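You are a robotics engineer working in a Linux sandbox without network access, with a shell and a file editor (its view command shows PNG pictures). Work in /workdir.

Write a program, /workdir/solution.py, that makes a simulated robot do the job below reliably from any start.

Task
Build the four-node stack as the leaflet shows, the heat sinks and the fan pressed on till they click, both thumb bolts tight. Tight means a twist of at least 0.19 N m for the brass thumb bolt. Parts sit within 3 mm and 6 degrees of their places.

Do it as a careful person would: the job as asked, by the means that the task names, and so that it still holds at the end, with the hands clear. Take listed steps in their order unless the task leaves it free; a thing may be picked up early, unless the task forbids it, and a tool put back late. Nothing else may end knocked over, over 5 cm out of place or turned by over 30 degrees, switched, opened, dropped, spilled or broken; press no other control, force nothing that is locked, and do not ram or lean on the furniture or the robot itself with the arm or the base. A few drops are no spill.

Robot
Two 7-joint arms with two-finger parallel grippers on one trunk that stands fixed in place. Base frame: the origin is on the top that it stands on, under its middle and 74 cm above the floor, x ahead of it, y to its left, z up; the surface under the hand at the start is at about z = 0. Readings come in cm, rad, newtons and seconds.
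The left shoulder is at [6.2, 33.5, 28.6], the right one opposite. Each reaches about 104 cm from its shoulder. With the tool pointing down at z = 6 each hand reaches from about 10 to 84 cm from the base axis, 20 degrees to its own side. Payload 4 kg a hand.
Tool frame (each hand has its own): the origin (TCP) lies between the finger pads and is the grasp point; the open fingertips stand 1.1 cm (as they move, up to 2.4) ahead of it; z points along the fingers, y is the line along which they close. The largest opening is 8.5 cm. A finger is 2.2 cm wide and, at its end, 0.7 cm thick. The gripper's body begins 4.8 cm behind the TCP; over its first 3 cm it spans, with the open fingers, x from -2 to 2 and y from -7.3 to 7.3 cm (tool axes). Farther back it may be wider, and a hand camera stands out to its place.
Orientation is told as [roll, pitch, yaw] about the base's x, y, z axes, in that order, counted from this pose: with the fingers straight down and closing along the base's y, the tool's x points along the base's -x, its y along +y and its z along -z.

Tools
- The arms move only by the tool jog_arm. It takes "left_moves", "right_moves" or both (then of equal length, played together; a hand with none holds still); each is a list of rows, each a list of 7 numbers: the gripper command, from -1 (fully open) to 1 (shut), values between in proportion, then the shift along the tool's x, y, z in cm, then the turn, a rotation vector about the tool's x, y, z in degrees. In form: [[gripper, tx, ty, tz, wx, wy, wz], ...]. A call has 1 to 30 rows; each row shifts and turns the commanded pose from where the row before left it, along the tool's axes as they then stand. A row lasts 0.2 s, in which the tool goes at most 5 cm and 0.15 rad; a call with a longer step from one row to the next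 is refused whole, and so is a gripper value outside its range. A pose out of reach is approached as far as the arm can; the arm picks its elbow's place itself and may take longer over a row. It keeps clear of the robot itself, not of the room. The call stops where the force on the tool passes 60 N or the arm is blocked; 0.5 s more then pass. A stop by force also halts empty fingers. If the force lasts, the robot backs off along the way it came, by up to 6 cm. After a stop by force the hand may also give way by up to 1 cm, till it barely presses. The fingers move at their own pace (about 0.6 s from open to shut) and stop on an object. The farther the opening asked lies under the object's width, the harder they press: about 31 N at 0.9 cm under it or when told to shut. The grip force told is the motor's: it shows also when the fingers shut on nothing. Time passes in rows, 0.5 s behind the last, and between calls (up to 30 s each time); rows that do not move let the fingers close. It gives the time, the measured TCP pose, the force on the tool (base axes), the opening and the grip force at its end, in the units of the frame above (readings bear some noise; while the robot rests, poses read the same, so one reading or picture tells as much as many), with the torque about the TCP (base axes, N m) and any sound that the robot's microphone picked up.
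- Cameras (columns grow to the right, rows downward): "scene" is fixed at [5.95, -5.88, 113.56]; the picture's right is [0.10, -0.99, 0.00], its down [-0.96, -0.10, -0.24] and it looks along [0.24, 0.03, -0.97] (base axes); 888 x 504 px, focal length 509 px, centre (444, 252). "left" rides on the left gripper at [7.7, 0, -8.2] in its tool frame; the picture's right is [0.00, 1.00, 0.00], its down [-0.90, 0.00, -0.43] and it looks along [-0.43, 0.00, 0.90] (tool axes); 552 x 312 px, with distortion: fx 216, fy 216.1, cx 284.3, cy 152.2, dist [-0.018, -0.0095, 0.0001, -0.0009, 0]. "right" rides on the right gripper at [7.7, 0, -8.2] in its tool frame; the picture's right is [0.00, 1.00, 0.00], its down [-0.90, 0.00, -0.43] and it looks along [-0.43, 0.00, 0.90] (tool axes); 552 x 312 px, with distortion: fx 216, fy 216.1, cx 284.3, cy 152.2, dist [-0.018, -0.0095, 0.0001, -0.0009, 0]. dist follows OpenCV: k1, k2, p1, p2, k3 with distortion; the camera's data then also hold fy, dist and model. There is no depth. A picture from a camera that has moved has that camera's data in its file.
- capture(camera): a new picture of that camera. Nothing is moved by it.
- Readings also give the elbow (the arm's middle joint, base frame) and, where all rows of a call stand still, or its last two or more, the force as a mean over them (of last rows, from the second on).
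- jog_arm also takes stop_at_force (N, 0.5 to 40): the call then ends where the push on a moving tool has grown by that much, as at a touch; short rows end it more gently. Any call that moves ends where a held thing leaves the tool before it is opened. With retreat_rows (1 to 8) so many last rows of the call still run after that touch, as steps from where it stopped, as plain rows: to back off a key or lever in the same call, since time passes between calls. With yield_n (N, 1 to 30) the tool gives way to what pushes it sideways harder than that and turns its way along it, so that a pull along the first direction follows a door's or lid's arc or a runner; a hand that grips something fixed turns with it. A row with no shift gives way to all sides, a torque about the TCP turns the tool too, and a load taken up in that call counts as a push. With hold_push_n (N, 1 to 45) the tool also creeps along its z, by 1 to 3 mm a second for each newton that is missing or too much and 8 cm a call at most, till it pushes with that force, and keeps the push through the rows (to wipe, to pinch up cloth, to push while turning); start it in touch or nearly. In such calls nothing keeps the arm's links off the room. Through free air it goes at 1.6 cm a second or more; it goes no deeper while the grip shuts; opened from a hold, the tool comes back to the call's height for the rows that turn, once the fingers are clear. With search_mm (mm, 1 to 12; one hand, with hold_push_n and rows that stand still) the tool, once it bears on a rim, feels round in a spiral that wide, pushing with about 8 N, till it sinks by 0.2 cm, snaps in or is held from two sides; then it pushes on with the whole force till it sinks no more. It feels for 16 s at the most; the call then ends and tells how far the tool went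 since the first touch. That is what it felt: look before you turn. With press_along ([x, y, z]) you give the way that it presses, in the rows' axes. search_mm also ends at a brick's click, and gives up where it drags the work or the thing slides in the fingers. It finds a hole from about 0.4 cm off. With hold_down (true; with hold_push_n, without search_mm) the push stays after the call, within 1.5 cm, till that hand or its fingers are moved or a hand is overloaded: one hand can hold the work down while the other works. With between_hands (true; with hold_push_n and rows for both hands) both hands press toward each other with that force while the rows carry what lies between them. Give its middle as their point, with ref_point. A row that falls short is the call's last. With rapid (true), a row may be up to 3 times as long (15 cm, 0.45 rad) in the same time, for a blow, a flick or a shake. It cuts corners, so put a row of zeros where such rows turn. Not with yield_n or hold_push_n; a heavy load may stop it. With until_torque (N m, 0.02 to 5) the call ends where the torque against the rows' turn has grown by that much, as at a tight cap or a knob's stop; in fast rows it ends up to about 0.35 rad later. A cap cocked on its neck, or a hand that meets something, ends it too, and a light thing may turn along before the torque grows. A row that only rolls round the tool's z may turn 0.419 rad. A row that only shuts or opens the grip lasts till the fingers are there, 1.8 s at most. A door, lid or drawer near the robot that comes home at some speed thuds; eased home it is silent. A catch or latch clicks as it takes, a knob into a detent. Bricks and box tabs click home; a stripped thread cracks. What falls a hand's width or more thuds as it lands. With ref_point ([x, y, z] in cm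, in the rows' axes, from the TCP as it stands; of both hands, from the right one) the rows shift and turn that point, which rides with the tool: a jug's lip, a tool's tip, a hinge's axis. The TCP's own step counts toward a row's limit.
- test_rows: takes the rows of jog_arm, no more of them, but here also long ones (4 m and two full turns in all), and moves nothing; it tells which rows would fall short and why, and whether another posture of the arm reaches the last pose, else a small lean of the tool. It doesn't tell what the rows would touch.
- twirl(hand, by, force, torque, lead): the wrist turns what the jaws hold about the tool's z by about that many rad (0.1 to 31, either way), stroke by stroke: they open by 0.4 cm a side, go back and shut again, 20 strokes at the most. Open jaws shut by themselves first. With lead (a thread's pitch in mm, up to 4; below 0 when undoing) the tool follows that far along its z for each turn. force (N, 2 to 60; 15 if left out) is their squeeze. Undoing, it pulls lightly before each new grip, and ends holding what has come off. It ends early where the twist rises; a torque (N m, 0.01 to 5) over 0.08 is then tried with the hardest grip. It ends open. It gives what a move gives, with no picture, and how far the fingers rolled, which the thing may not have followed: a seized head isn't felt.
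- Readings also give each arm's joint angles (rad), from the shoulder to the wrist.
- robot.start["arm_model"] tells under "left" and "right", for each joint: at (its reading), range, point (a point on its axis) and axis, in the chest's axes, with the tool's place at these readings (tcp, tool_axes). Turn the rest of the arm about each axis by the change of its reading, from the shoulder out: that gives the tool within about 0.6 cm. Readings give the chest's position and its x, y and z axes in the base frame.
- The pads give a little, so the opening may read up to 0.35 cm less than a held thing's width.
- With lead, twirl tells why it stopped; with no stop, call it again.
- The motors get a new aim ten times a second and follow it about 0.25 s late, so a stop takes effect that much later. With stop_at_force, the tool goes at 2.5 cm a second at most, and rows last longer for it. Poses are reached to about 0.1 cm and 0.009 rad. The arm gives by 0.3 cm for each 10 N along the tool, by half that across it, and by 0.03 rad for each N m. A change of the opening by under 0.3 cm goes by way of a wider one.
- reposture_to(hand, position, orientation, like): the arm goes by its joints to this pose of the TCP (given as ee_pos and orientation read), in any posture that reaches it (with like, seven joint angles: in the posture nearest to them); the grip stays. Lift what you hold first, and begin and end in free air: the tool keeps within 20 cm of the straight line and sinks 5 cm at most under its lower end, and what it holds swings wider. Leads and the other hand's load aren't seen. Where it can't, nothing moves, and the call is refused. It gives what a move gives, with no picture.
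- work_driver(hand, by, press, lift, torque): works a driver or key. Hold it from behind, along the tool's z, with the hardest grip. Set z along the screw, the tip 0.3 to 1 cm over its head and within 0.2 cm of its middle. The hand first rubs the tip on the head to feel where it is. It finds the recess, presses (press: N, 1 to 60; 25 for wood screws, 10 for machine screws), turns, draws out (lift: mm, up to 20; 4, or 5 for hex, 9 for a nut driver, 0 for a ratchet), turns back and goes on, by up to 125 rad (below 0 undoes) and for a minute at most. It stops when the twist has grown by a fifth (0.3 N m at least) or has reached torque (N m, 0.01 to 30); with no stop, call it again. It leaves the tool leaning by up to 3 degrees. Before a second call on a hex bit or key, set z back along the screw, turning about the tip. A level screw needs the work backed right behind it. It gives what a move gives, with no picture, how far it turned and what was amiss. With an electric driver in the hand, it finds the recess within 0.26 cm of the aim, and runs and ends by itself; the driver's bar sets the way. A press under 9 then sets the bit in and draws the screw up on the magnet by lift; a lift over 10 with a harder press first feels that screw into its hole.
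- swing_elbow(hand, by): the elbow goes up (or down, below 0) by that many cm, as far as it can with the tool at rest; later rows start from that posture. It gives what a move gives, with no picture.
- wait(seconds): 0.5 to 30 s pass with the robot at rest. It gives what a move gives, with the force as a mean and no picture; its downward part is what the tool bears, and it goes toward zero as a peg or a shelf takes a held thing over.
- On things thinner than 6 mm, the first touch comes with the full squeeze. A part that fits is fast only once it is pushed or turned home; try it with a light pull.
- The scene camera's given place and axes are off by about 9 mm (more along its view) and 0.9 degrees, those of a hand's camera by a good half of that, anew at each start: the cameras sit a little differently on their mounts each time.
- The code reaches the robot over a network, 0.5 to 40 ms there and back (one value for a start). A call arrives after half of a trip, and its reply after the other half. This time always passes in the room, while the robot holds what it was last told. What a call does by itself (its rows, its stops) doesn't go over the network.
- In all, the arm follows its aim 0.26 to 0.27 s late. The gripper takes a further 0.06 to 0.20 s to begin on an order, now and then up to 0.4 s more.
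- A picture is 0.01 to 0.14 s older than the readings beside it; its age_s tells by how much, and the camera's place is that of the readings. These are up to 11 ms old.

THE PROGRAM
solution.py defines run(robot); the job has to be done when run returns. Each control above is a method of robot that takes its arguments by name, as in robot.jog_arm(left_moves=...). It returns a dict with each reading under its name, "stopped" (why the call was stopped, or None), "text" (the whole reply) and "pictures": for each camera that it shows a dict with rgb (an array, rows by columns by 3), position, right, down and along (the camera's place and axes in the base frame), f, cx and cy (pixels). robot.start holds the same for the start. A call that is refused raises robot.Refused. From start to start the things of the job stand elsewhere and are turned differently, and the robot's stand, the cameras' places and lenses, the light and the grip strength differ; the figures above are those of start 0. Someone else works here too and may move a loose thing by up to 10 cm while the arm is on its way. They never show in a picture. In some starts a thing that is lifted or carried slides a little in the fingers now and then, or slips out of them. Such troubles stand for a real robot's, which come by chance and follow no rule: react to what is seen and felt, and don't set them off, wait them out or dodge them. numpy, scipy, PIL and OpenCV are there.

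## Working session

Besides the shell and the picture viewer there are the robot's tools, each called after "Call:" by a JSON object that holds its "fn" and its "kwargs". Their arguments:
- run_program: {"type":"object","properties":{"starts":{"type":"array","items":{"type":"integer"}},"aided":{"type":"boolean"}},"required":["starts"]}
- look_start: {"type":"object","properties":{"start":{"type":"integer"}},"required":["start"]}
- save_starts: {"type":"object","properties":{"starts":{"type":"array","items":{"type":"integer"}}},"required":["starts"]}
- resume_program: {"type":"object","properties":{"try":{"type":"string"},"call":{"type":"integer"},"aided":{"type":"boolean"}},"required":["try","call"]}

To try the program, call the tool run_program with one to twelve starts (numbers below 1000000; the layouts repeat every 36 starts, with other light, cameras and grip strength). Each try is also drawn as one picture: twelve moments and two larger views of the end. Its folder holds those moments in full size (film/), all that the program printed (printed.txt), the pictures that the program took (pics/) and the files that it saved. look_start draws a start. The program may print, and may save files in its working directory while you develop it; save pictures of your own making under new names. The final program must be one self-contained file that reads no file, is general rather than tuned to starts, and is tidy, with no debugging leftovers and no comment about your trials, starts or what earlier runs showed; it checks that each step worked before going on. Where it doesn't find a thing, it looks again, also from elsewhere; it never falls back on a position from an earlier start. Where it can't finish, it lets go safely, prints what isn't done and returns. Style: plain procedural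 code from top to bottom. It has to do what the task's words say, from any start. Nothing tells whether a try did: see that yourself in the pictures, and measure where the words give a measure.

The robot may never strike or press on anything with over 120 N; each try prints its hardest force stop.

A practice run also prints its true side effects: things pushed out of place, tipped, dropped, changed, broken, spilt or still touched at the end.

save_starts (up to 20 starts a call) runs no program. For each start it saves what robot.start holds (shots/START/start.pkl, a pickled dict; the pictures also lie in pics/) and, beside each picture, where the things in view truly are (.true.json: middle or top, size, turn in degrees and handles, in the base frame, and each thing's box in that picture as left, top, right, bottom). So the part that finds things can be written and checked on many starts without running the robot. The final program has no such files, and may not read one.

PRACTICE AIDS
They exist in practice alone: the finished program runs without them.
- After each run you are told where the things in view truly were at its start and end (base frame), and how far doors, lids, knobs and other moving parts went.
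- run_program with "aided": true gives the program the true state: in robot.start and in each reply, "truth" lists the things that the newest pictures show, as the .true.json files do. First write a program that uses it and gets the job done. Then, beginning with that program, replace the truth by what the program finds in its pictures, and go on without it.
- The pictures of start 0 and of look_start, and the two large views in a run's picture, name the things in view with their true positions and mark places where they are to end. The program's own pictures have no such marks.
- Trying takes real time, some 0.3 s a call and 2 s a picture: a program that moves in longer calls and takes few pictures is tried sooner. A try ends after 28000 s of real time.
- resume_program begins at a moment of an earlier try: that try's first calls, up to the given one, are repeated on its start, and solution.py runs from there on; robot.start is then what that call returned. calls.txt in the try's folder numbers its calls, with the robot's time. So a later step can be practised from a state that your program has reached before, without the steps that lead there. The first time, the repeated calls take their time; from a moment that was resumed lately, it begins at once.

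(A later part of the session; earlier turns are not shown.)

View /workdir/viz/m0.jpg

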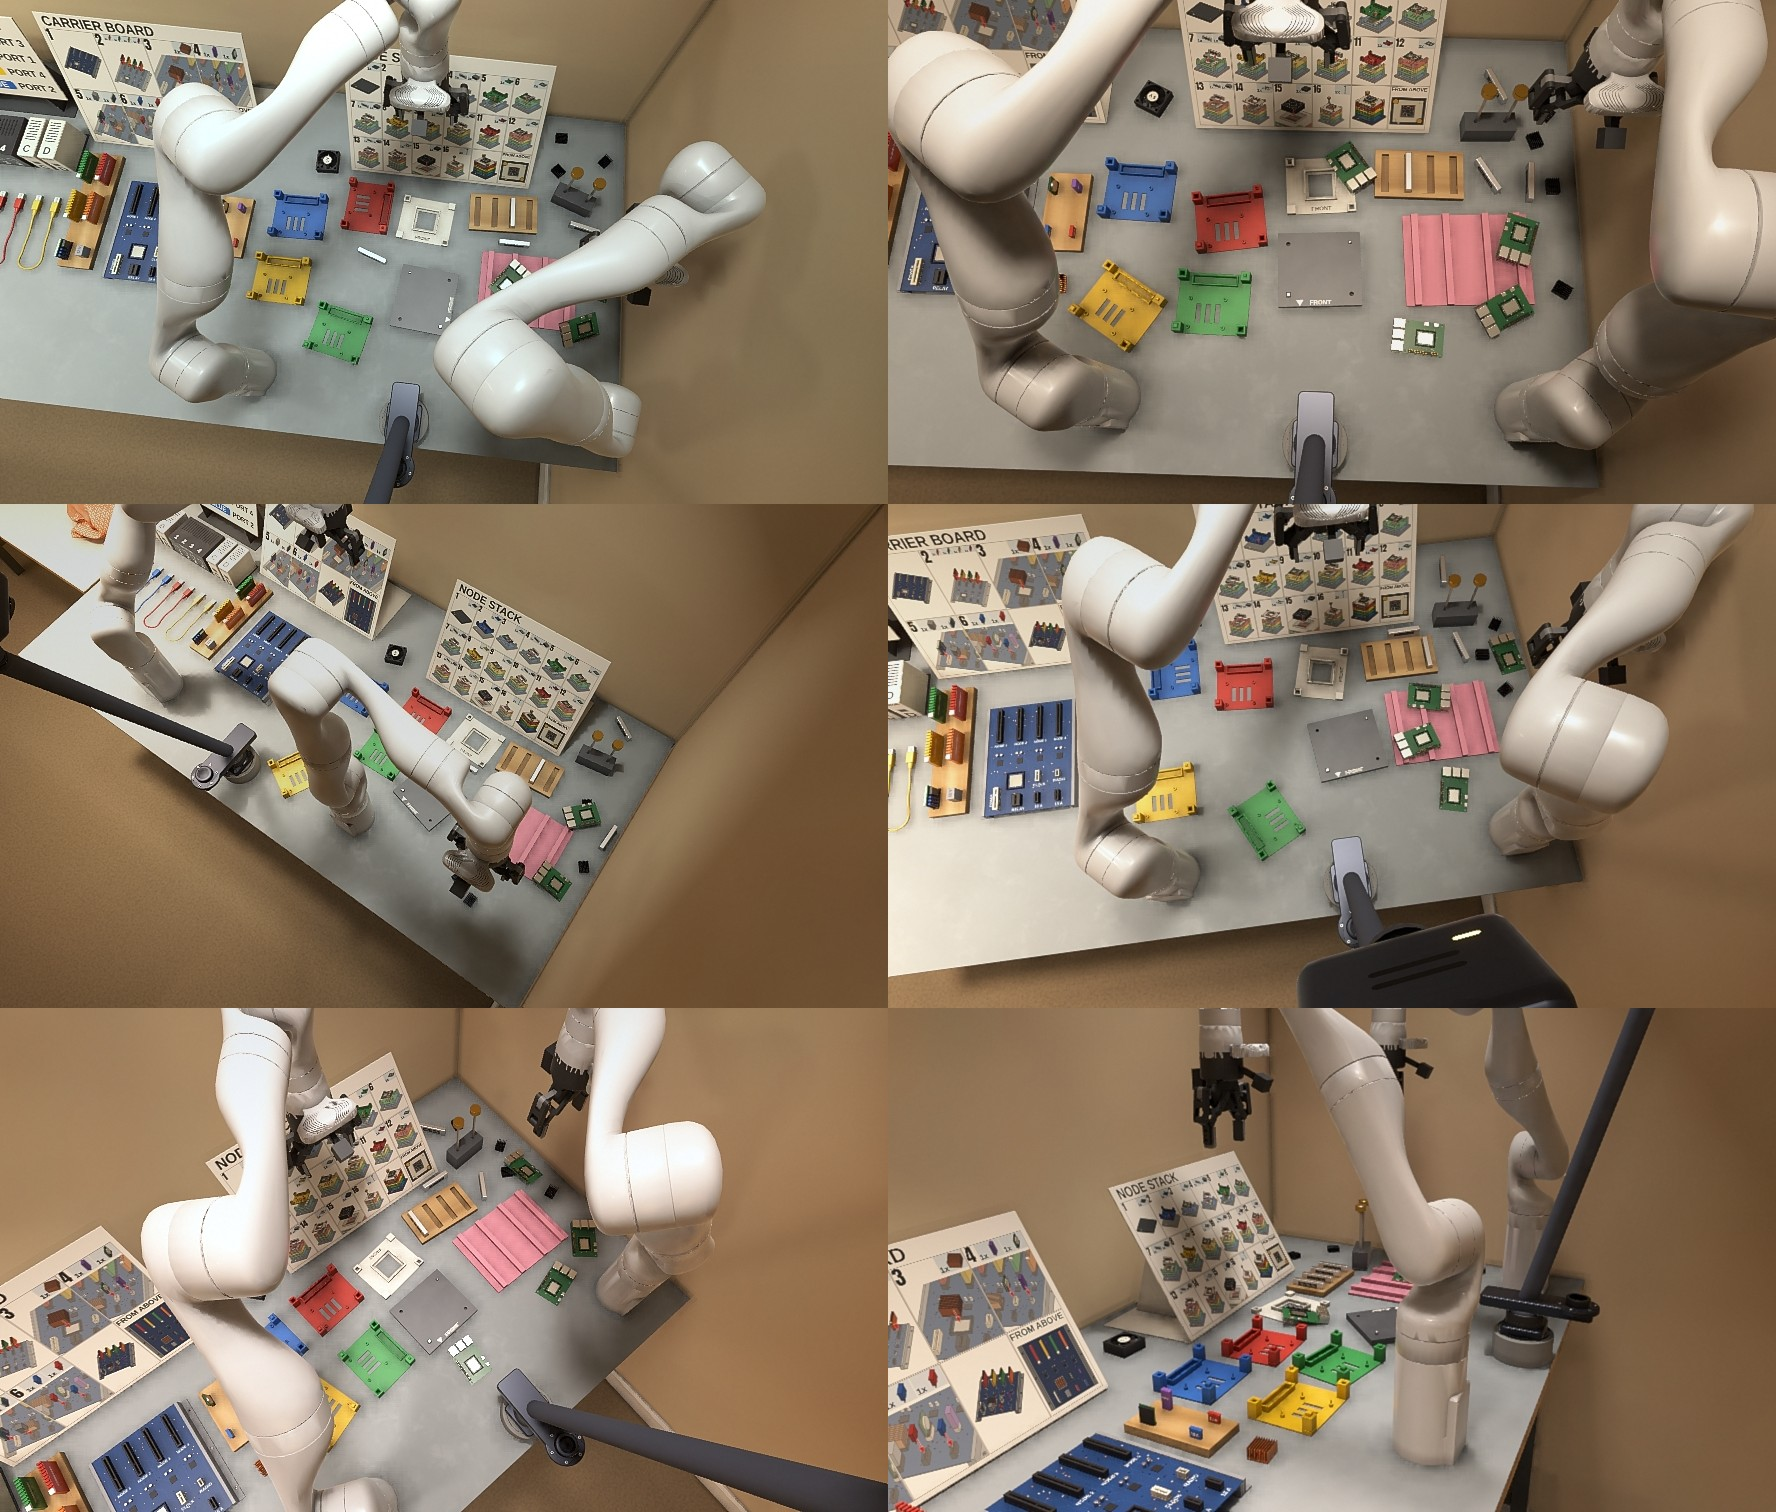

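```bash
cd /workdir && cat > dev/summ2.py <<'E'
import json,pickle,numpy as np
for s in range(36):
    T={}
    for c in ['scene','left','right']:
        for t in json.load(open(f'shots/{s}/pics/000_{c}.true.json'))['things']:
            T[(t['name'],tuple(t['centre']))]=t
    out=[]
    ab={'stack base':'BASE','node board':'nb','silver drive':'dr','black heat sink':'hs','white roof':'roof','blue deck':'B','green deck':'G','red deck':'R','yellow deck':'Y'}
    for k in sorted(T):
        t=T[k]
        if t['name'] in ('stack base',) or t['tilt']>1 or t['name'] not in ab:
          out.append(f"{ab.get(t['name'],t['name'])}({t['centre'][0]:.0f},{t['centre'][1]:.0f},{t['yaw']:.0f}"+(f",t{t['tilt']}" if t['tilt'] else '')+")")
    print(s,len(T),' '.join(out))
E
python3 dev/summ2.py
```

```text
0 16 nb(22,-35,114,t31) BASE(26,-1,-4)
1 16 nb(22,-30,120,t16) nb(47,-4,-145,t2) BASE(28,0,-87)
2 16 nb(20,-82,87,t13) nb(37,-79,136,t4) BASE(21,-45,-104)
3 16 BASE(28,-3,-84)
4 16 nb(42,-39,4,t17) BASE(28,1,-86)
5 16 nb(28,-26,-179,t17) nb(40,3,-146,t12) BASE(24,-1,45)
6 16 nb(37,-5,95,t13) BASE(25,-5,-92)
7 16 nb(20,-39,60,t13) nb(38,1,-172,t11) nb(63,-38,118,t14) BASE(23,-4,-11)
8 16 nb(17,-28,105,t2) BASE(30,-0,-84)
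9 16 nb(20,-44,137,t14) nb(22,-32,2,t21) nb(44,-24,-84,t16) BASE(24,-21,-92)
10 16 nb(14,-42,-162,t17) nb(19,-56,31,t14) nb(44,-65,126,t15) BASE(26,-29,-86)
11 16 nb(22,-18,161,t22) nb(37,-12,97,t16) nb(44,-38,-154,t9) nb(47,-3,-154,t12) BASE(24,-1,-24)
12 16 nb(16,-42,-150,t17) nb(17,-29,103,t23) nb(30,-28,23,t18) nb(38,-50,-110,t17) dr(36,-38,94,t90) BASE(23,-15,-89)
13 16 nb(18,-41,33,t4) nb(20,-29,-114,t16) nb(38,-43,1,t23) BASE(21,-13,164)
14 16 nb(18,-59,52,t20) nb(43,-60,-134,t7) BASE(30,-32,-100)
15 16 nb(31,-54,-122,t14) nb(31,-78,57,t4) BASE(31,-38,-89)
16 16 nb(29,-25,-68,t7) BASE(29,-9,-103)
17 16 nb(21,-55,-154,t14) nb(35,-55,163,t16) BASE(20,-22,-166)
18 16 nb(44,-49,-101,t14) BASE(27,-22,-90)
19 16 nb(7,-73,-125,t20) BASE(20,-45,-73)
20 16 nb(21,-19,-121,t15) nb(31,-36,37,t13) BASE(27,-3,-91)
21 16 BASE(24,-19,-94)
22 16 nb(34,-46,83,t14) nb(41,-23,-89,t2) BASE(29,-21,-90)
23 16 nb(16,-32,101,t14) nb(17,-16,-69,t5) nb(36,-33,-96,t30) BASE(26,1,-66)
24 16 nb(19,-44,160,t14) nb(22,-33,-95,t29) BASE(26,-17,146)
25 16 nb(19,-40,-55,t2) nb(46,-54,12,t16) BASE(24,-17,116)
26 16 nb(30,-27,-6,t14) nb(39,-5,-89,t2) BASE(23,-8,88)
27 16 nb(30,-27,84,t16) nb(46,-42,2,t16) BASE(19,-14,-3)
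28 16 nb(36,-52,-129,t13) BASE(22,-17,-153)
29 16 nb(19,-37,-74,t24) nb(28,-43,-73,t4) nb(32,-19,-3,t23) BASE(29,-6,-90)
30 16 nb(38,-36,-56,t13) nb(49,-3,43,t9) BASE(29,-1,-90)
31 16 nb(27,-33,76,t17) BASE(27,-1,-88)
32 16 nb(34,-15,-81,t15) nb(40,4,42,t2) nb(46,-41,-6,t15) BASE(20,1,-10)
33 16 nb(41,-73,155,t2) BASE(30,-41,-93)
34 16 nb(22,-49,101,t24) nb(38,-20,30,t10) BASE(21,-22,70)
35 16 nb(20,-50,137,t12) nb(22,-36,85,t23) nb(39,-23,118,t10) BASE(23,-22,174)
```

View /workdir/viz/m2.jpg

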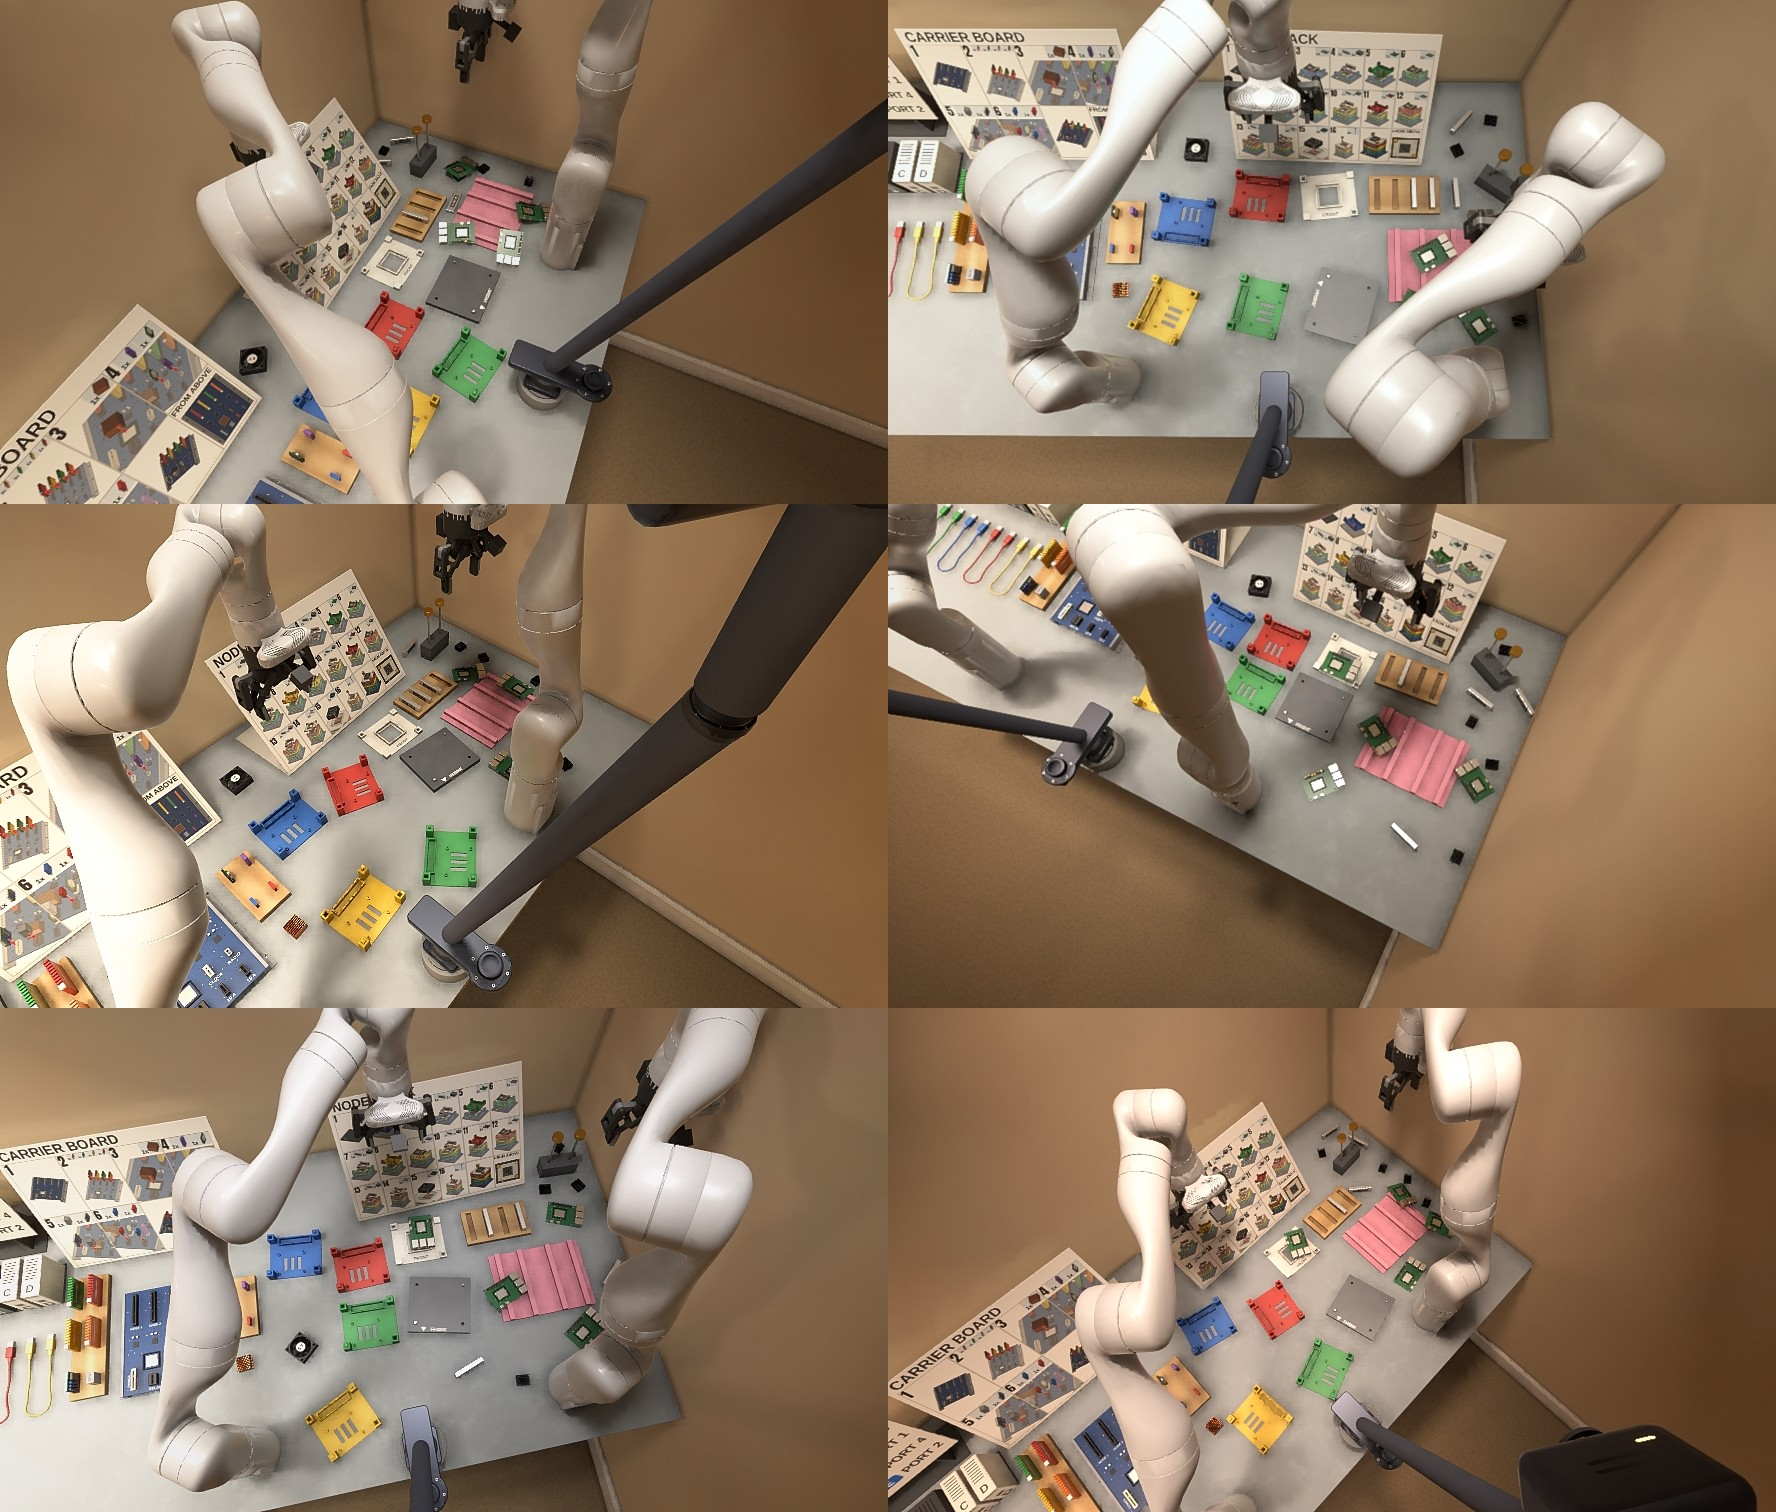

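```bash
cd /workdir && cat > dev/geo.py <<'E'
import numpy as np, pickle, cv2, json
def ray(c,u,v):
    K=np.array([[c['f'],0,c['cx']],[0,c.get('fy',c['f']),c['cy']],[0,0,1.]])
    d=np.array(c.get('dist',np.zeros(5)),float)
    p=cv2.undistortPoints(np.array([[[u,v]]],float),K,d)[0,0]
    r=p[0]*np.array(c['right'])+p[1]*np.array(c['down'])+np.array(c['along'])
    return np.array(c['position'],float),r/np.linalg.norm(r)
def onz(c,u,v,z=0):
    o,r=ray(c,u,v); return o+r*(z-o[2])/r[2]
def tri(obs):
    A=np.zeros((3,3));b=np.zeros(3)
    for c,u,v in obs:
        o,r=ray(c,u,v);M=np.eye(3)-np.outer(r,r);A+=M;b+=M@o
    return np.linalg.solve(A,b)
E
python3 -c "
import sys; sys.path.insert(0,'dev')
from geo import *
s=pickle.load(open('shots/0/start.pkl','rb'))['pictures']
print(onz(s['scene'],349,172),onz(s['scene'],529,189))
print(onz(s['left'],408,103),onz(s['left'],149,107))
s=pickle.load(open('shots/2/start.pkl','rb'))['pictures']
a=onz(s['scene'],428,174);b=onz(s['scene'],560,250);print(a,b)
for z in (20,22,24,26,28): print(onz(s['scene'],457,76,z),onz(s['scene'],611,158,z))
print('table corner',onz(s['scene'],672,241),onz(s['scene'],522,492))
s=pickle.load(open('shots/0/start.pkl','rb'))['pictures']
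print('table corner',onz(s['scene'],625,123),onz(s['scene'],618,471))
for z in (20,22,24,26,28): print(onz(s['scene'],346,50,z),onz(s['scene'],556,66,z))
"
```

```text
[51.37798834 21.75461775  0.        ] [ 51.54946158 -21.37190448   0.        ]
[55.0364327  23.09328233  0.        ] [ 55.66924998 -22.46822714   0.        ]
[ 49.21117946 -25.09321479   0.        ] [ 50.35770101 -66.83988041   0.        ]
[ 67.92454857 -21.56844652  20.        ] [ 68.95345771 -66.02441235  20.        ]
[ 66.55982072 -22.45241568  22.        ] [ 67.57225941 -66.19674447  22.        ]
[ 65.19509288 -23.33638484  24.        ] [ 66.19106112 -66.36907659  24.        ]
[ 63.83036503 -24.220354    26.        ] [ 64.80986282 -66.54140871  26.        ]
[ 62.46563718 -25.10432316  28.        ] [ 63.42866452 -66.71374083  28.        ]
table corner [ 69.50406291 -89.8365456    0.        ] [ -5.50206984 -89.91884203   0.        ]
table corner [ 71.21914421 -43.7062311    0.        ] [ -8.73177321 -43.74623158   0.        ]
[70.55531983 21.62315271 20.        ] [ 71.34511171 -22.49348928  20.        ]
[69.17427409 21.03522726 22.        ] [ 69.94718286 -22.13834842  22.        ]
[67.79322834 20.44730181 24.        ] [ 68.54925401 -21.78320756  24.        ]
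[66.4121826  19.85937635 26.        ] [ 67.15132516 -21.42806671  26.        ]
[65.03113686 19.2714509  28.        ] [ 65.7533963  -21.07292585  28.        ]
```

```bash
cd /workdir && cat > dev/explib.py <<'E'
import numpy as np, pickle, cv2, json, time, os, sys
from scipy.spatial.transform import Rotation as Rot
D0=np.diag([-1.,1.,-1.])
S={}
def ori(r,p,y): return Rot.from_euler('xyz',[r,p,y],degrees=True).as_matrix()@D0
def pose(hand):
    s=S['last']; return np.array(s[hand+'_ee_pos']),Rot.from_euler('xyz',s[hand+'_orientation']).as_matrix()@D0
def init(robot):
    S['robot']=robot;S['last']=robot.start;S['n']=0
    S['grip']={h:(1 if robot.start[h+'_finger_force']>3 else 1-2*robot.start[h+'_opening']/8.55) for h in('left','right')}
def rows_to(hand,p,R,step=4.0,astep=0.13,frm=None):
    p0,R0=pose(hand) if frm is None else frm
    p=np.array(p,float)
    rv=Rot.from_matrix(R0.T@R).as_rotvec()
    n=max(1,int(np.ceil(max(np.linalg.norm(p-p0)/step,np.linalg.norm(rv)/astep))))
    rows=[];Rc=R0
    for i in range(n):
        t=Rc.T@(p-p0)/n
        rows.append([S['grip'][hand]]+list(map(float,t))+list(map(float,np.degrees(rv/n))))
        Rc=Rc@Rot.from_rotvec(rv/n).as_matrix()
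    return rows
def jog(hand,rows,**k):
    for i in range(0,len(rows),30):
        S['last']=S['robot'].jog_arm(**{hand+'_moves':rows[i:i+30]},**k)
        if S['last']['stopped']: break
    return S['last']
def brief(hand):
    s=S['last']
    known=('left_','right_','time_s','chest')
    ex=[l for l in s['text'].split('\n') if not l.startswith(known)]
    return f"t={s['time_s']} {s[hand+'_ee_pos']} {s[hand+'_orientation']} F{s[hand+'_ft_force']} T{s[hand+'_ft_torque']} o={s[hand+'_opening']} g={s[hand+'_finger_force']} q={s[hand+'_joint angles']} {s['stopped']} {ex}"
def move(hand,p,R=None,step=4.0,astep=0.13,**k):
    if R is None: R=pose(hand)[1]
    r=jog(hand,rows_to(hand,p,R,step,astep),**k)
    print('move',hand,np.round(p,2),'->',brief(hand))
    return r
def grip(hand,w):
    S['grip'][hand]=float(np.clip(1-2*w/8.5,-1,1))
    jog(hand,[[S['grip'][hand],0,0,0,0,0,0]]*2)
    print('grip',w,brief(hand))
def snap(cam,name=None):
    r=S['robot'].capture(camera=cam)
    S['n']+=1
    name=name or f'{S["n"]:03d}'
    c=dict(r['pictures'][cam]); c['reply']={k:v for k,v in r.items() if k!='pictures'}; c['last']={k:v for k,v in S['last'].items() if k!='pictures'}; c['cam']=cam
    pickle.dump(c,open(f'snap_{name}.pkl','wb'))
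    return c
E
cat > dev/e1.py <<'E'
def run(robot):
    init(robot)
    print(os.getcwd(), sys.version, dir(robot))
    print(robot.start.get('truth'))
    n=np.array([-0.88,0,0.47]); up=np.array([0.47,0,0.88]); o=np.array([54,0,0.])
    r=move('left',[45,1,32])
    print(r['text'], list(r.keys()), list(r['pictures']))
    R=ori(0,-30,0)
    print(robot.test_rows(left_moves=rows_to('left',o+up*18+n*14,R)))
    move('left',o+up*18+n*14,R)
    c=snap('left'); print(c['reply'])
    for h in (24,16,10):
        for y in (14,0,-14):
            move('left',o+up*h+n*5+[0,y,0],R)
            snap('left')
    move('left',o+up*18+n*14,R)
    snap('scene')
E
cat dev/explib.py dev/e1.py > solution.py
```

```text
(no output)
```

Call:
{"fn": "run_program", "kwargs": {"starts": [0], "aided": true}}

```text
start 0: the program ran to its end; ended at 22 s after 24 calls; force stops 0; side effects: none; picture: runs/004_start0/film.png
truly, at the start (base frame, cm): stack base middle [25.5, -1.1, 1.0], turned -4.0 degrees; blue deck middle [41.5, 30.1, 1.7], turned -88.0 degrees; node board middle [16.6, -17.8, 0.8], turned -35.0 degrees; silver drive middle [34.0, 11.9, 1.1], turned 71.0 degrees; green deck middle [16.3, 16.5, 1.7], turned -101.0 degrees; node board middle [22.5, -35.2, 2.2], turned 114.0 degrees; silver drive middle [40.6, -19.6, 1.1], turned -90.0 degrees; yellow deck middle [26.5, 31.4, 1.7], turned -90.0 degrees; node board middle [34.2, -39.3, 0.8], turned -12.0 degrees; silver drive middle [47.7, -18.6, 1.6], turned 3.0 degrees; red deck middle [45.6, 14.6, 1.7], turned 179.0 degrees; node board middle [31.5, -19.3, 2.4], turned -37.0 degrees; silver drive middle [46.0, -35.3, 1.1], turned -102.0 degrees; white roof middle [43.9, 1.0, 0.6], turned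 -94.0 degrees; black heat sink middle [59.8, -28.7, 0.7], turned 47.0 degrees; black heat sink middle [68.5, -29.0, 0.7], turned -88.0 degrees
truly, at the end (base frame, cm): stack base middle [25.5, -1.1, 1.0], turned -4.0 degrees; blue deck middle [41.5, 30.1, 1.7], turned -88.0 degrees; node board middle [16.6, -17.8, 0.8], turned -35.0 degrees; silver drive middle [34.0, 11.9, 1.1], turned 71.0 degrees; green deck middle [16.3, 16.5, 1.7], turned -101.0 degrees; node board middle [22.5, -35.2, 2.2], turned 114.0 degrees; silver drive middle [40.6, -19.6, 1.1], turned -90.0 degrees; yellow deck middle [26.5, 31.4, 1.7], turned -90.0 degrees; node board middle [34.2, -39.3, 0.8], turned -12.0 degrees; silver drive middle [47.7, -18.6, 1.6], turned 3.0 degrees; red deck middle [45.6, 14.6, 1.7], turned 179.0 degrees; node board middle [31.5, -19.3, 2.4], turned -37.0 degrees; silver drive middle [46.0, -35.3, 1.1], turned -102.0 degrees; white roof middle [43.9, 1.0, 0.6], turned -94.0 degrees; black heat sink middle [59.8, -28.7, 0.7], turned 47.0 degrees; black heat sink middle [68.5, -29.0, 0.7], turned -88.0 degrees
0.0 q=[0.323, 0.426, -0.175, 1.721, 0.559, 0.59, 2.276] None ["left joints allow a turn about the tool's z of: [1.047, -6.283]"]
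move left [60.88  0.   23.47] -> t=5.9 [60.91, -0.13, 23.45] [0.004, -0.525, 0.004] F[0.5, -0.3, -0.6] T[-0.01, -0.02, 0.02] o=8.52 g=0.1 q=[0.602, 0.592, -0.162, 1.426, 0.613, 0.813, 2.061] None ["left joints allow a turn about the tool's z of: [1.222, -6.283]"]
move left [ 60.88 -14.    23.47] -> t=7.3 [60.97, -13.81, 23.7] [0.002, -0.522, 0.002] F[-0.5, -0.3, -0.5] T[-0.03, 0.02, 0.01] o=8.52 g=0.0 q=[0.806, 0.824, -0.148, 0.972, 0.585, 1.075, 2.039] None ["left joints allow a turn about the tool's z of: [1.047, -5.76]"]
move left [57.12 14.   16.43] -> t=10.3 [57.18, 13.93, 16.21] [-0.002, -0.525, -0.005] F[0.4, 0.1, -0.1] T[-0.01, -0.03, -0.04] o=8.52 g=0.1 q=[0.463, 0.471, -0.03, 1.925, 0.754, 0.361, 2.002] None ["left joints allow a turn about the tool's z of: [1.396, -6.283]"]
move left [57.12  0.   16.43] -> t=12.5 [57.23, 0.0, 16.51] [-0.007, -0.525, 0.002] F[0.0, -0.6, 0.2] T[0.03, 0.02, 0.01] o=8.52 g=0.0 q=[0.696, 0.613, -0.07, 1.641, 0.717, 0.606, 1.854] None ["left joints allow a turn about the tool's z of: [1.396, -6.283]"]
move left [ 57.12 -14.    16.43] -> t=13.8 [56.94, -14.05, 16.28] [0.007, -0.522, -0.002] F[-0.3, 0.5, -0.3] T[0.03, -0.04, -0.01] o=8.52 g=0.0 q=[0.876, 0.831, -0.096, 1.203, 0.646, 0.89, 1.852] None ["left joints allow a turn about the tool's z of: [1.396, -5.934]"]
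move left [54.3  14.   11.15] -> t=16.1 [54.56, 14.03, 11.23] [-0.009, -0.527, 0.002] F[-0.5, 0.0, 0.2] T[0.0, -0.04, 0.0] o=8.52 g=0.1 q=[0.674, 0.539, 0.222, 2.059, 0.986, 0.154, 1.682] None ["left joints allow a turn about the tool's z of: [1.745, -6.283]"]
move left [54.3   0.   11.15] -> t=18.2 [54.45, 0.17, 11.1] [0.0, -0.525, 0.005] F[0.9, 0.6, 0.4] T[0.0, -0.02, 0.01] o=8.52 g=0.1 q=[0.822, 0.665, 0.059, 1.763, 0.808, 0.459, 1.665] None ["left joints allow a turn about the tool's z of: [1.571, -6.283]"]
move left [ 54.3  -14.    11.15] -> t=19.6 [54.12, -14.03, 11.16] [0.007, -0.517, 0.0] F[0.4, 0.3, 0.2] T[0.02, -0.01, -0.01] o=8.52 g=0.0 q=[0.941, 0.857, -0.038, 1.325, 0.677, 0.77, 1.728] None ["left joints allow a turn about the tool's z of: [1.571, -5.934]"]
move left [50.14  0.   22.42] -> t=22.0 [50.17, -0.21, 22.27] [-0.002, -0.524, -0.003] F[-0.1, -0.6, -0.3] T[0.0, -0.02, -0.04] o=8.52 g=0.0 q=[0.791, 0.44, -0.089, 1.728, 0.668, 0.73, 1.827] None ["left joints allow a turn about the tool's z of: [1.396, -6.283]"]
```

```bash
cd /workdir && ls -R runs/004_start0 | head -70 | tr '\n' ' '; cut -c1-1500 runs/004_start0/printed.txt | head -34; cat runs/004_start0/calls.txt | head -5
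```

```text
runs/004_start0: calls.txt film film.png pics printed.txt snap_001.pkl snap_002.pkl snap_003.pkl snap_004.pkl snap_005.pkl snap_006.pkl snap_007.pkl snap_008.pkl snap_009.pkl snap_010.pkl snap_011.pkl solution.py  runs/004_start0/film: 00_0s.png 01_0s.png 02_6s.png 03_6s.png 04_12s.png 05_12s.png 06_18s.png 07_18s.png 08_22s.png 09_22s.png 10_22s.png 11_22s.png  runs/004_start0/pics: 000_left.json 000_left.png 000_right.json 000_right.png 000_scene.json 000_scene.png 004_left.json 004_left.png 006_left.json 006_left.png 009_left.json 009_left.png 011_left.json 011_left.png 013_left.json 013_left.png 016_left.json 016_left.png 018_left.json 018_left.png 020_left.json 020_left.png 023_left.json 023_left.png 025_left.json 025_left.png 027_scene.json 027_scene.png /workdir/runs/004_start0 3.13.15 (main, Aug  5 2026, 12:25:43) [GCC 15.3.0] ['Refused', '__class__', '__delattr__', '__dict__', '__dir__', '__doc__', '__eq__', '__firstlineno__', '__format__', '__ge__', '__getattr__', '__getattribute__', '__getstate__', '__gt__', '__hash__', '__init__', '__init_subclass__', '__le__', '__lt__', '__module__', '__ne__', '__new__', '__reduce__', '__reduce_ex__', '__repr__', '__setattr__', '__sizeof__', '__static_attributes__', '__str__', '__subclasshook__', '__weakref__', '_answer', '_n', 'start']
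[{'name': 'stack base', 'centre': [25.5, -1.1, 1.0], 'size': [14.0, 12.8, 2.0], 'yaw': -4.0, 'tilt': 0, 'foot_top_z': [0.0, 2.1]}, {'name': 'blue deck', 'centre': [41.5, 30.1, 1.7], 'size': [12.0, 10.4, 3.4], 'yaw': -88.0, 'tilt': 0, 'foot_top_z': [0.0, 3.5]}, {'name': 'node board', 'centre': [16.6, -17.8, 0.8], 'size': [8.6, 5.6, 1.7], 'yaw': -35.0, 'tilt': 0, 'foot_top_z': [0.0, 1.7]}, {'name': 'silver drive', 'centre': [34.0, 11.9, 1.1], 'size': [7.0, 1.1, 2.2], 'yaw': 71.0, 'tilt': 0, 'foot_top_z': [0.0, 2.2]}, {'name': 'green deck', 'centre': [16.3, 16.5, 1.7], 'size': [12.0, 10.4, 3.4], 'yaw': -101.0, 'tilt': 0, 'foot_top_z': [0.0, 3.5]}, {'name': 'node board', 'centre': [22.5, -35.2, 2.2], 'size': [8.6, 5.6, 1.7], 'yaw': 114.0, 'tilt': 31, 'foot_top_z': [0.0, 4.3]}, {'name': 'silver drive', 'centre': [40.6, -19.6, 1.1], 'size': [7.0, 1.1, 2.2], 'yaw': -90.0, 'tilt': 0, 'foot_top_z': [0.0, 2.2]}, {'name': 'yellow deck', 'centre': [26.5, 31.4, 1.7], 'size': [12.0, 10.4, 3.4], 'yaw': -90.0, 'tilt': 0, 'foot_top_z': [0.0, 3.5]}, {'name': 'node board', 'centre': [34.2, -39.3, 0.8], 'size': [8.6, 5.6, 1.7], 'yaw': -12.0, 'tilt': 0, 'foot_top_z': [0.0, 1.7]}, {'name': 'silver drive', 'centre': [47.7, -18.6, 1.6], 'size': [7.0, 1.1, 2.2], 'yaw': 3.0, 'tilt': 0, 'foot_top_z': [0.5, 2.7]}, {'name': 'red deck', 'centre': [45.6, 14.6, 1.7], 'size': [12.0, 10.4, 3.4], 'yaw': 179.0, 'tilt': 0, 'foot_top_z': [0.0, 3.5]}, {'name': 'node board', 'centre': [31.5, -19.3, 2.4], 'size': [8
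move left [45  1 32] -> t=1.2 [44.9, 0.92, 32.11] [-0.002, -0.003, 0.0] F[-0.6, 0.4, 0.6] T[0.01, -0.01, 0.0] o=8.52 g=0.0 q=[0.494, 0.496, -0.342, 1.189, 0.162, 1.48, 2.33] None ["left joints allow a turn about the tool's z of: [1.222, -6.283]"]
time_s: 1.2
left_ee_pos: [44.9, 0.92, 32.11]
left_orientation: [-0.002, -0.003, 0.0]
left_ft_force: [-0.6, 0.4, 0.6]
left_ft_torque: [0.01, -0.01, 0.0]
left_opening: 8.52
left_finger_force: 0.0
left_joint angles: [0.494, 0.496, -0.342, 1.189, 0.162, 1.48, 2.33]
left_elbow: [23.42, 23.95, 65.77]
right_ee_pos: [31.36, -33.64, 29.52]
right_orientation: [0.002, 0.0, 0.0]
right_ft_force: [0.6, 0.3, 0.4]
right_ft_torque: [-0.01, 0.02, -0.02]
right_opening: 8.54
right_finger_force: 0.2
right_joint angles: [-1.766, -0.525, -1.089, 1.974, -0.464, 1.447, -2.339]
right_elbow: [9.54, -11.41, 64.81]
left joints allow a turn about the tool's z of: [1.222, -6.283]
chest position: [-0.0, 0.0, 28.58]
chest axes: [[1.0, 0.0, 0.0], [0.0, 1.0, 0.0], [0.0, 0.0, 1.0]] ['stopped', 'text', 'time_s', 'left_ee_pos', 'left_orientation', 'left_ft_force', 'left_ft_torque', 'left_opening', 'left_finger_force', 'left_joint angles', 'left_elbow', 'right_ee_pos', 'right_orientation', 'right_ft_force', 'right_ft_torque', 'right_opening', 'right_finger_force', 'right_joint angles', 'right_elbow', "left joints allow a turn about the tool's z of", 'chest position', 'chest axes', 'truth', 'pictures'] []
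{'stopped': None, 'text': 'every row is in reach', 'every row is in reach': '', 'truth': [{'name': 'stack base', 'centre': [25.5, -1.1, 1.0], 'size': [14.0, 12.8, 2.0], 'yaw': -4.0, 'tilt': 0, 'foot_top_z': [0.0, 2.1]}, {'name': 'blue deck', 'centre': [41.5, 30.1, 1.7], 'size': [12.0, 10.4, 3.4], 'yaw': -88.0, 'tilt': 0, 'foot_top_z': [0.0, 3.5]}, {'name': 'node board', 'centre': [16.6, -17.8, 0.8], 'size': [8.6, 5.6, 1.7], 'yaw': -35.0, 'tilt': 0, 'foot_top_z': [0.0, 1.7]}, {'name': 'silver drive', 'centre': [34.0, 11.9, 1.1], 'size': [7.0, 1.1, 2.2], 'yaw': 71.0, 'tilt': 0, 'foot_top_z': [0.0, 2.2]}, {'name': 'green deck', 'centre': [16.3, 16.5, 1.7], 'size': [12.0, 10.4, 3.4], 'yaw': -101.0, 'tilt': 0, 'foot_top_z': [0.0, 3.5]}, {'name': 'node board', 'centre': [22.5, -35.2, 2.2], 'size': [8.6, 5.6, 1.7], 'yaw': 114.0, 'tilt': 31, 'foot_top_z': [0.0, 4.3]}, {'name': 'silver drive', 'centre': [40.6, -19.6, 1.1], 'size': [7.0, 1.1, 2.2], 'yaw': -90.0, 'tilt': 0, 'foot_top_z': [0.0, 2.2]}, {'name': 'yellow deck', 'centre': [26.5, 31.4, 1.7], 'size': [12.0, 10.4, 3.4], 'yaw': -90.0, 'tilt': 0, 'foot_top_z': [0.0, 3.5]}, {'name': 'node board', 'centre': [34.2, -39.3, 0.8], 'size': [8.6, 5.6, 1.7], 'yaw': -12.0, 'tilt': 0, 'foot_top_z': [0.0, 1.7]}, {'name': 'silver drive', 'centre': [47.7, -18.6, 1.6], 'size': [7.0, 1.1, 2.2], 'yaw': 3.0, 'tilt': 0, 'foot_top_z': [0.5, 2.7]}, {'name': 'red deck', 'centre': [45.6, 14.6, 1.7], 'size': [12.0, 10.4, 3.4], 'yaw': 179.0, 'tilt': 0, '
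move left [50.14  0.   22.42] -> t=2.9 [50.27, 0.03, 22.44] [0.0, -0.517, -0.002] F[1.4, -0.4, -1.1] T[-0.02, -0.03, 0.03] o=8.52 g=0.1 q=[0.742, 0.442, -0.148, 1.719, 0.686, 0.752, 1.822] None ["left joints allow a turn about the tool's z of: [1.396, -6.283]"]
{'stopped': None, 'text': 'taken', 'taken': '', 'truth': [{'name': 'stack base', 'centre': [25.5, -1.1, 1.0], 'size': [14.0, 12.8, 2.0], 'yaw': -4.0, 'tilt': 0, 'foot_top_z': [0.0, 2.1]}, {'name': 'blue deck', 'centre': [41.5, 30.1, 1.7], 'size': [12.0, 10.4, 3.4], 'yaw': -88.0, 'tilt': 0, 'foot_top_z': [0.0, 3.5]}, {'name': 'node board', 'centre': [16.6, -17.8, 0.8], 'size': [8.6, 5.6, 1.7], 'yaw': -35.0, 'tilt': 0, 'foot_top_z': [0.0, 1.7]}, {'name': 'silver drive', 'centre': [34.0, 11.9, 1.1], 'size': [7.0, 1.1, 2.2], 'yaw': 71.0, 'tilt': 0, 'foot_top_z': [0.0, 2.2]}, {'name': 'green deck', 'centre': [16.3, 16.5, 1.7], 'size': [12.0, 10.4, 3.4], 'yaw': -101.0, 'tilt': 0, 'foot_top_z': [0.0, 3.5]}, {'name': 'node board', 'centre': [22.5, -35.2, 2.2], 'size': [8.6, 5.6, 1.7], 'yaw': 114.0, 'tilt': 31, 'foot_top_z': [0.0, 4.3]}, {'name': 'silver drive', 'centre': [40.6, -19.6, 1.1], 'size': [7.0, 1.1, 2.2], 'yaw': -90.0, 'tilt': 0, 'foot_top_z': [0.0, 2.2]}, {'name': 'yellow deck', 'centre': [26.5, 31.4, 1.7], 'size': [12.0, 10.4, 3.4], 'yaw': -90.0, 'tilt': 0, 'foot_top_z': [0.0, 3.5]}, {'name': 'node board', 'centre': [34.2, -39.3, 0.8], 'size': [8.6, 5.6, 1.7], 'yaw': -12.0, 'tilt': 0, 'foot_top_z': [0.0, 1.7]}, {'name': 'silver drive', 'centre': [47.7, -18.6, 1.6], 'size': [7.0, 1.1, 2.2], 'yaw': 3.0, 'tilt': 0, 'foot_top_z': [0.5, 2.7]}, {'name': 'red deck', 'centre': [45.6, 14.6, 1.7], 'size': [12.0, 10.4, 3.4], 'yaw': 179.0, 'tilt': 0, 'foot_top_z': [0.0, 3.5]}, {'name
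move left [60.88 14.   23.47] -> t=4.5 [60.65, 14.09, 23.3] [0.002, -0.527, -0.003] F[-0.8, -0.5, -0.1] T[0.02, 0.0, 0.02] o=8.52 g=0.0 q=[0.323, 0.426, -0.175, 1.721, 0.559, 0.59, 2.276] None ["left joints allow a turn about the tool's z of: [1.047, -6.283]"]
move left [60.88  0.   23.47] -> t=5.9 [60.91, -0.13, 23.45] [0.004, -0.525, 0.004] F[0.5, -0.3, -0.6] T[-0.01, -0.02, 0.02] o=8.52 g=0.1 q=[0.602, 0.592, -0.162, 1.426, 0.613, 0.813, 2.061] None ["left joints allow a turn about the tool's z of: [1.222, -6.283]"]
move left [ 60.88 -14.    23.47] -> t=7.3 [60.97, -13.81, 23.7] [0.002, -0.522, 0.002] F[-0.5, -0.3, -0.5] T[-0.03, 0.02, 0.01] o=8.52 g=0.0 q=[0.806, 0.824, -0.148, 0.972, 0.585, 1.075, 2.039] None ["left joints allow a turn about the tool's z of: [1.047, -5.76]"]
move left [57.12 14.   16.43] -> t=10.3 [57.18, 13.93, 16.21] [-0.002, -0.525, -0.005] F[0.4, 0.1, -0.1] T[-0.01, -0.03, -0.04] o=8.52 g=0.1 q=[0.463, 0.471, -0.03, 1.925, 0.754, 0.361, 2.002] None ["left joints allow a turn about the tool's z of: [1.396, -6.283]"]
move left [57.12  0.   16.43] -> t=12.5 [57.23, 0.0, 16.51] [-0.007, -0.525, 0.002] F[0.0, -0.6, 0.2] T[0.03, 0.02, 0.01] o=8.52 g=0.0 q=[0.696, 0.613, -0.07, 1.641, 0.717, 0.606, 1.854] None ["left joints allow a turn about the tool's z of: [1.396, -6.283]"]
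move left [ 57.12 -14.    16.43] -> t=13.8 [56.94, -14.05, 16.28] [0.007, -0.522, -0.002] F[-0.3, 0.5, -0.3] T[0.03, -0.04, -0.01] o=8.52 g=0.0 q=[0.876, 0.831, -0.096, 1.203, 0.646, 0.89, 1.852] None ["left joints allow a turn about the tool's z of: [1.396, -5.934]"]
move left [54.3  14.   11.15] -> t=16.1 [54.56, 14.03, 11.23] [-0.009, -0.527, 0.002] F[-0.5, 0.0, 0.2] T[0.0, -0.04, 0.0] o=8.52 g=0.1 q=[0.674, 0.539, 0.222, 2.059, 0.986, 0.154, 1.682] None ["left joints allow a turn about the tool's z of: [1.745, -6.283]"]
move left [54.3   0.   11.15] -> t=18.2 [54.45, 0.17, 11.1] [0.0, -0.525, 0.005] F[0.9, 0.6, 0.4] T[0.0, -0.02, 0.01] o=8.52 g=0.1 q=[0.822, 0.665, 0.059, 1.763, 0.808, 0.459, 1.665] None ["left joints allow a turn about the tool's z of: [1.571, -6.283]"]
1 1.2 s jog_arm
2 1.2 s test_rows
3 2.9 s jog_arm
4 2.9 s capture
5 4.5 s jog_arm
```

View /workdir/runs/004_start0/film.png

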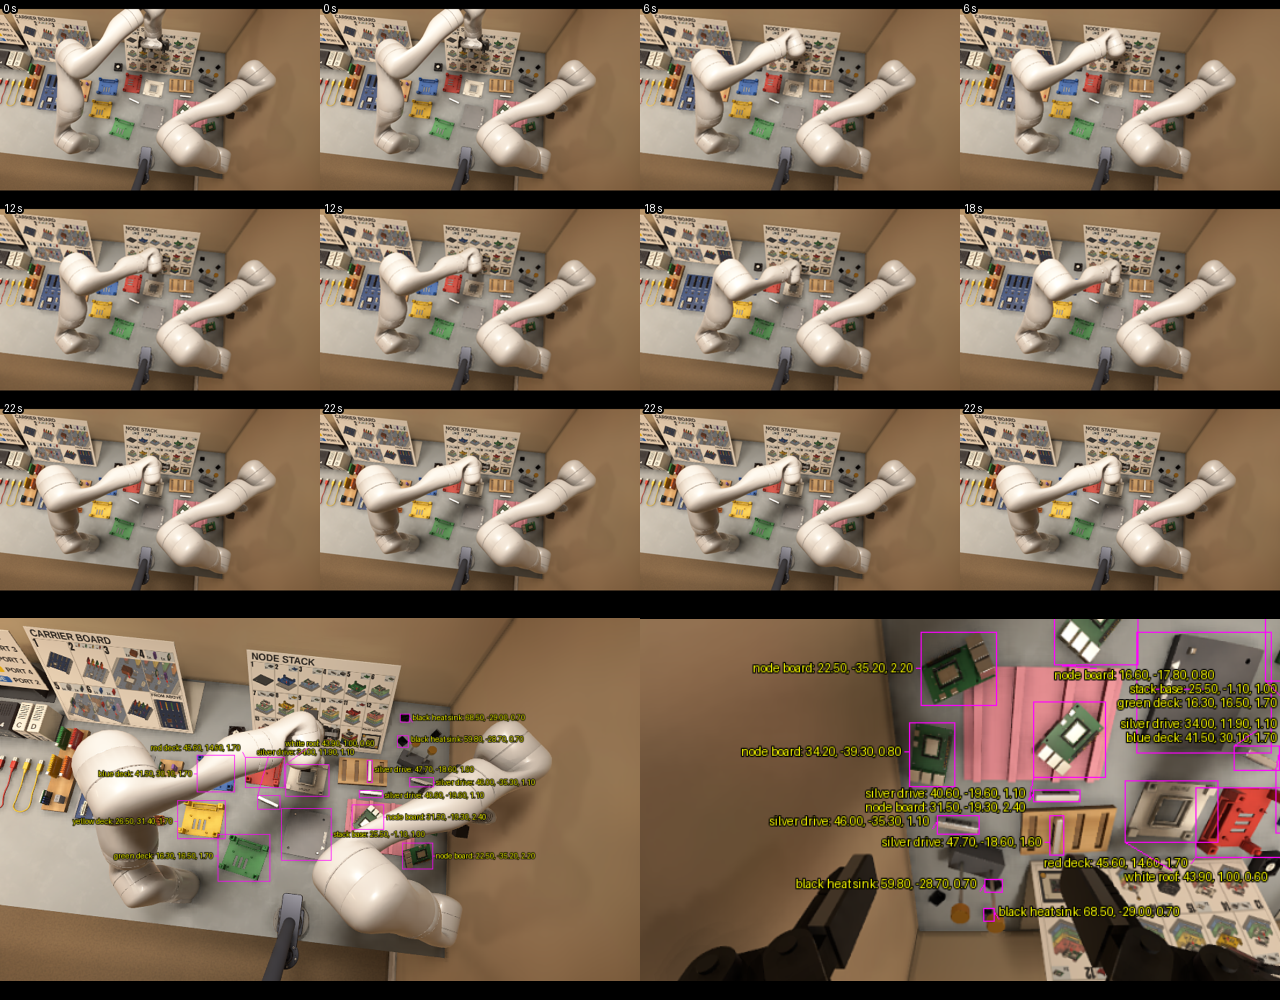

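```bash
cd /workdir && cat >> dev/geo.py <<'E'
def proj(c,P):
    P=np.asarray(P,float)-np.array(c['position'])
    x=P@np.array(c['right']);y=P@np.array(c['down']);z=P@np.array(c['along'])
    x=x/z;y=y/z
    k1,k2,p1,p2,k3=c.get('dist',np.zeros(5))
    r2=x*x+y*y;s=1+k1*r2+k2*r2*r2
    xd=x*s+2*p1*x*y+p2*(r2+2*x*x);yd=y*s+p1*(r2+2*y*y)+2*p2*x*y
    return np.stack([c['f']*xd+c['cx'],c.get('fy',c['f'])*yd+c['cy']],-1)
def rect(c,o,ex,ey,w,h,ppc,interp=cv2.INTER_CUBIC):
    u,v=np.meshgrid((np.arange(int(w*ppc))+.5)/ppc-w/2,(np.arange(int(h*ppc))+.5)/ppc-h/2)
    P=np.array(o)+u[...,None]*np.array(ex)+v[...,None]*np.array(ey)
    m=proj(c,P).astype(np.float32)
    return cv2.remap(c['rgb'],m[...,0],m[...,1],interp)
def save(n,im): cv2.imwrite('/workdir/viz/'+n,im[...,::-1] if im.ndim==3 else im)
def load(run,n): return pickle.load(open(f'/workdir/runs/{run}/snap_{n:03d}.pkl' if isinstance(n,int) else f'/workdir/runs/{run}/snap_{n}.pkl','rb'))
E
python3 -c "
import sys; sys.path.insert(0,'dev')
from geo import *
up=np.array([0.47,0,0.88]); o=np.array([54,0,0.])
rows=[]
for i,h in enumerate((21.5,13.5,6)):
    rows.append(np.hstack([rect(load('004_start0',2+i*3+j),o+up*h+[0,y,0],[0,-1,0],-up,17,11,38) for j,y in enumerate((14.5,0,-14.5))]))
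save('leaf.png',np.vstack(rows))
"
```

```text
(no output)
```

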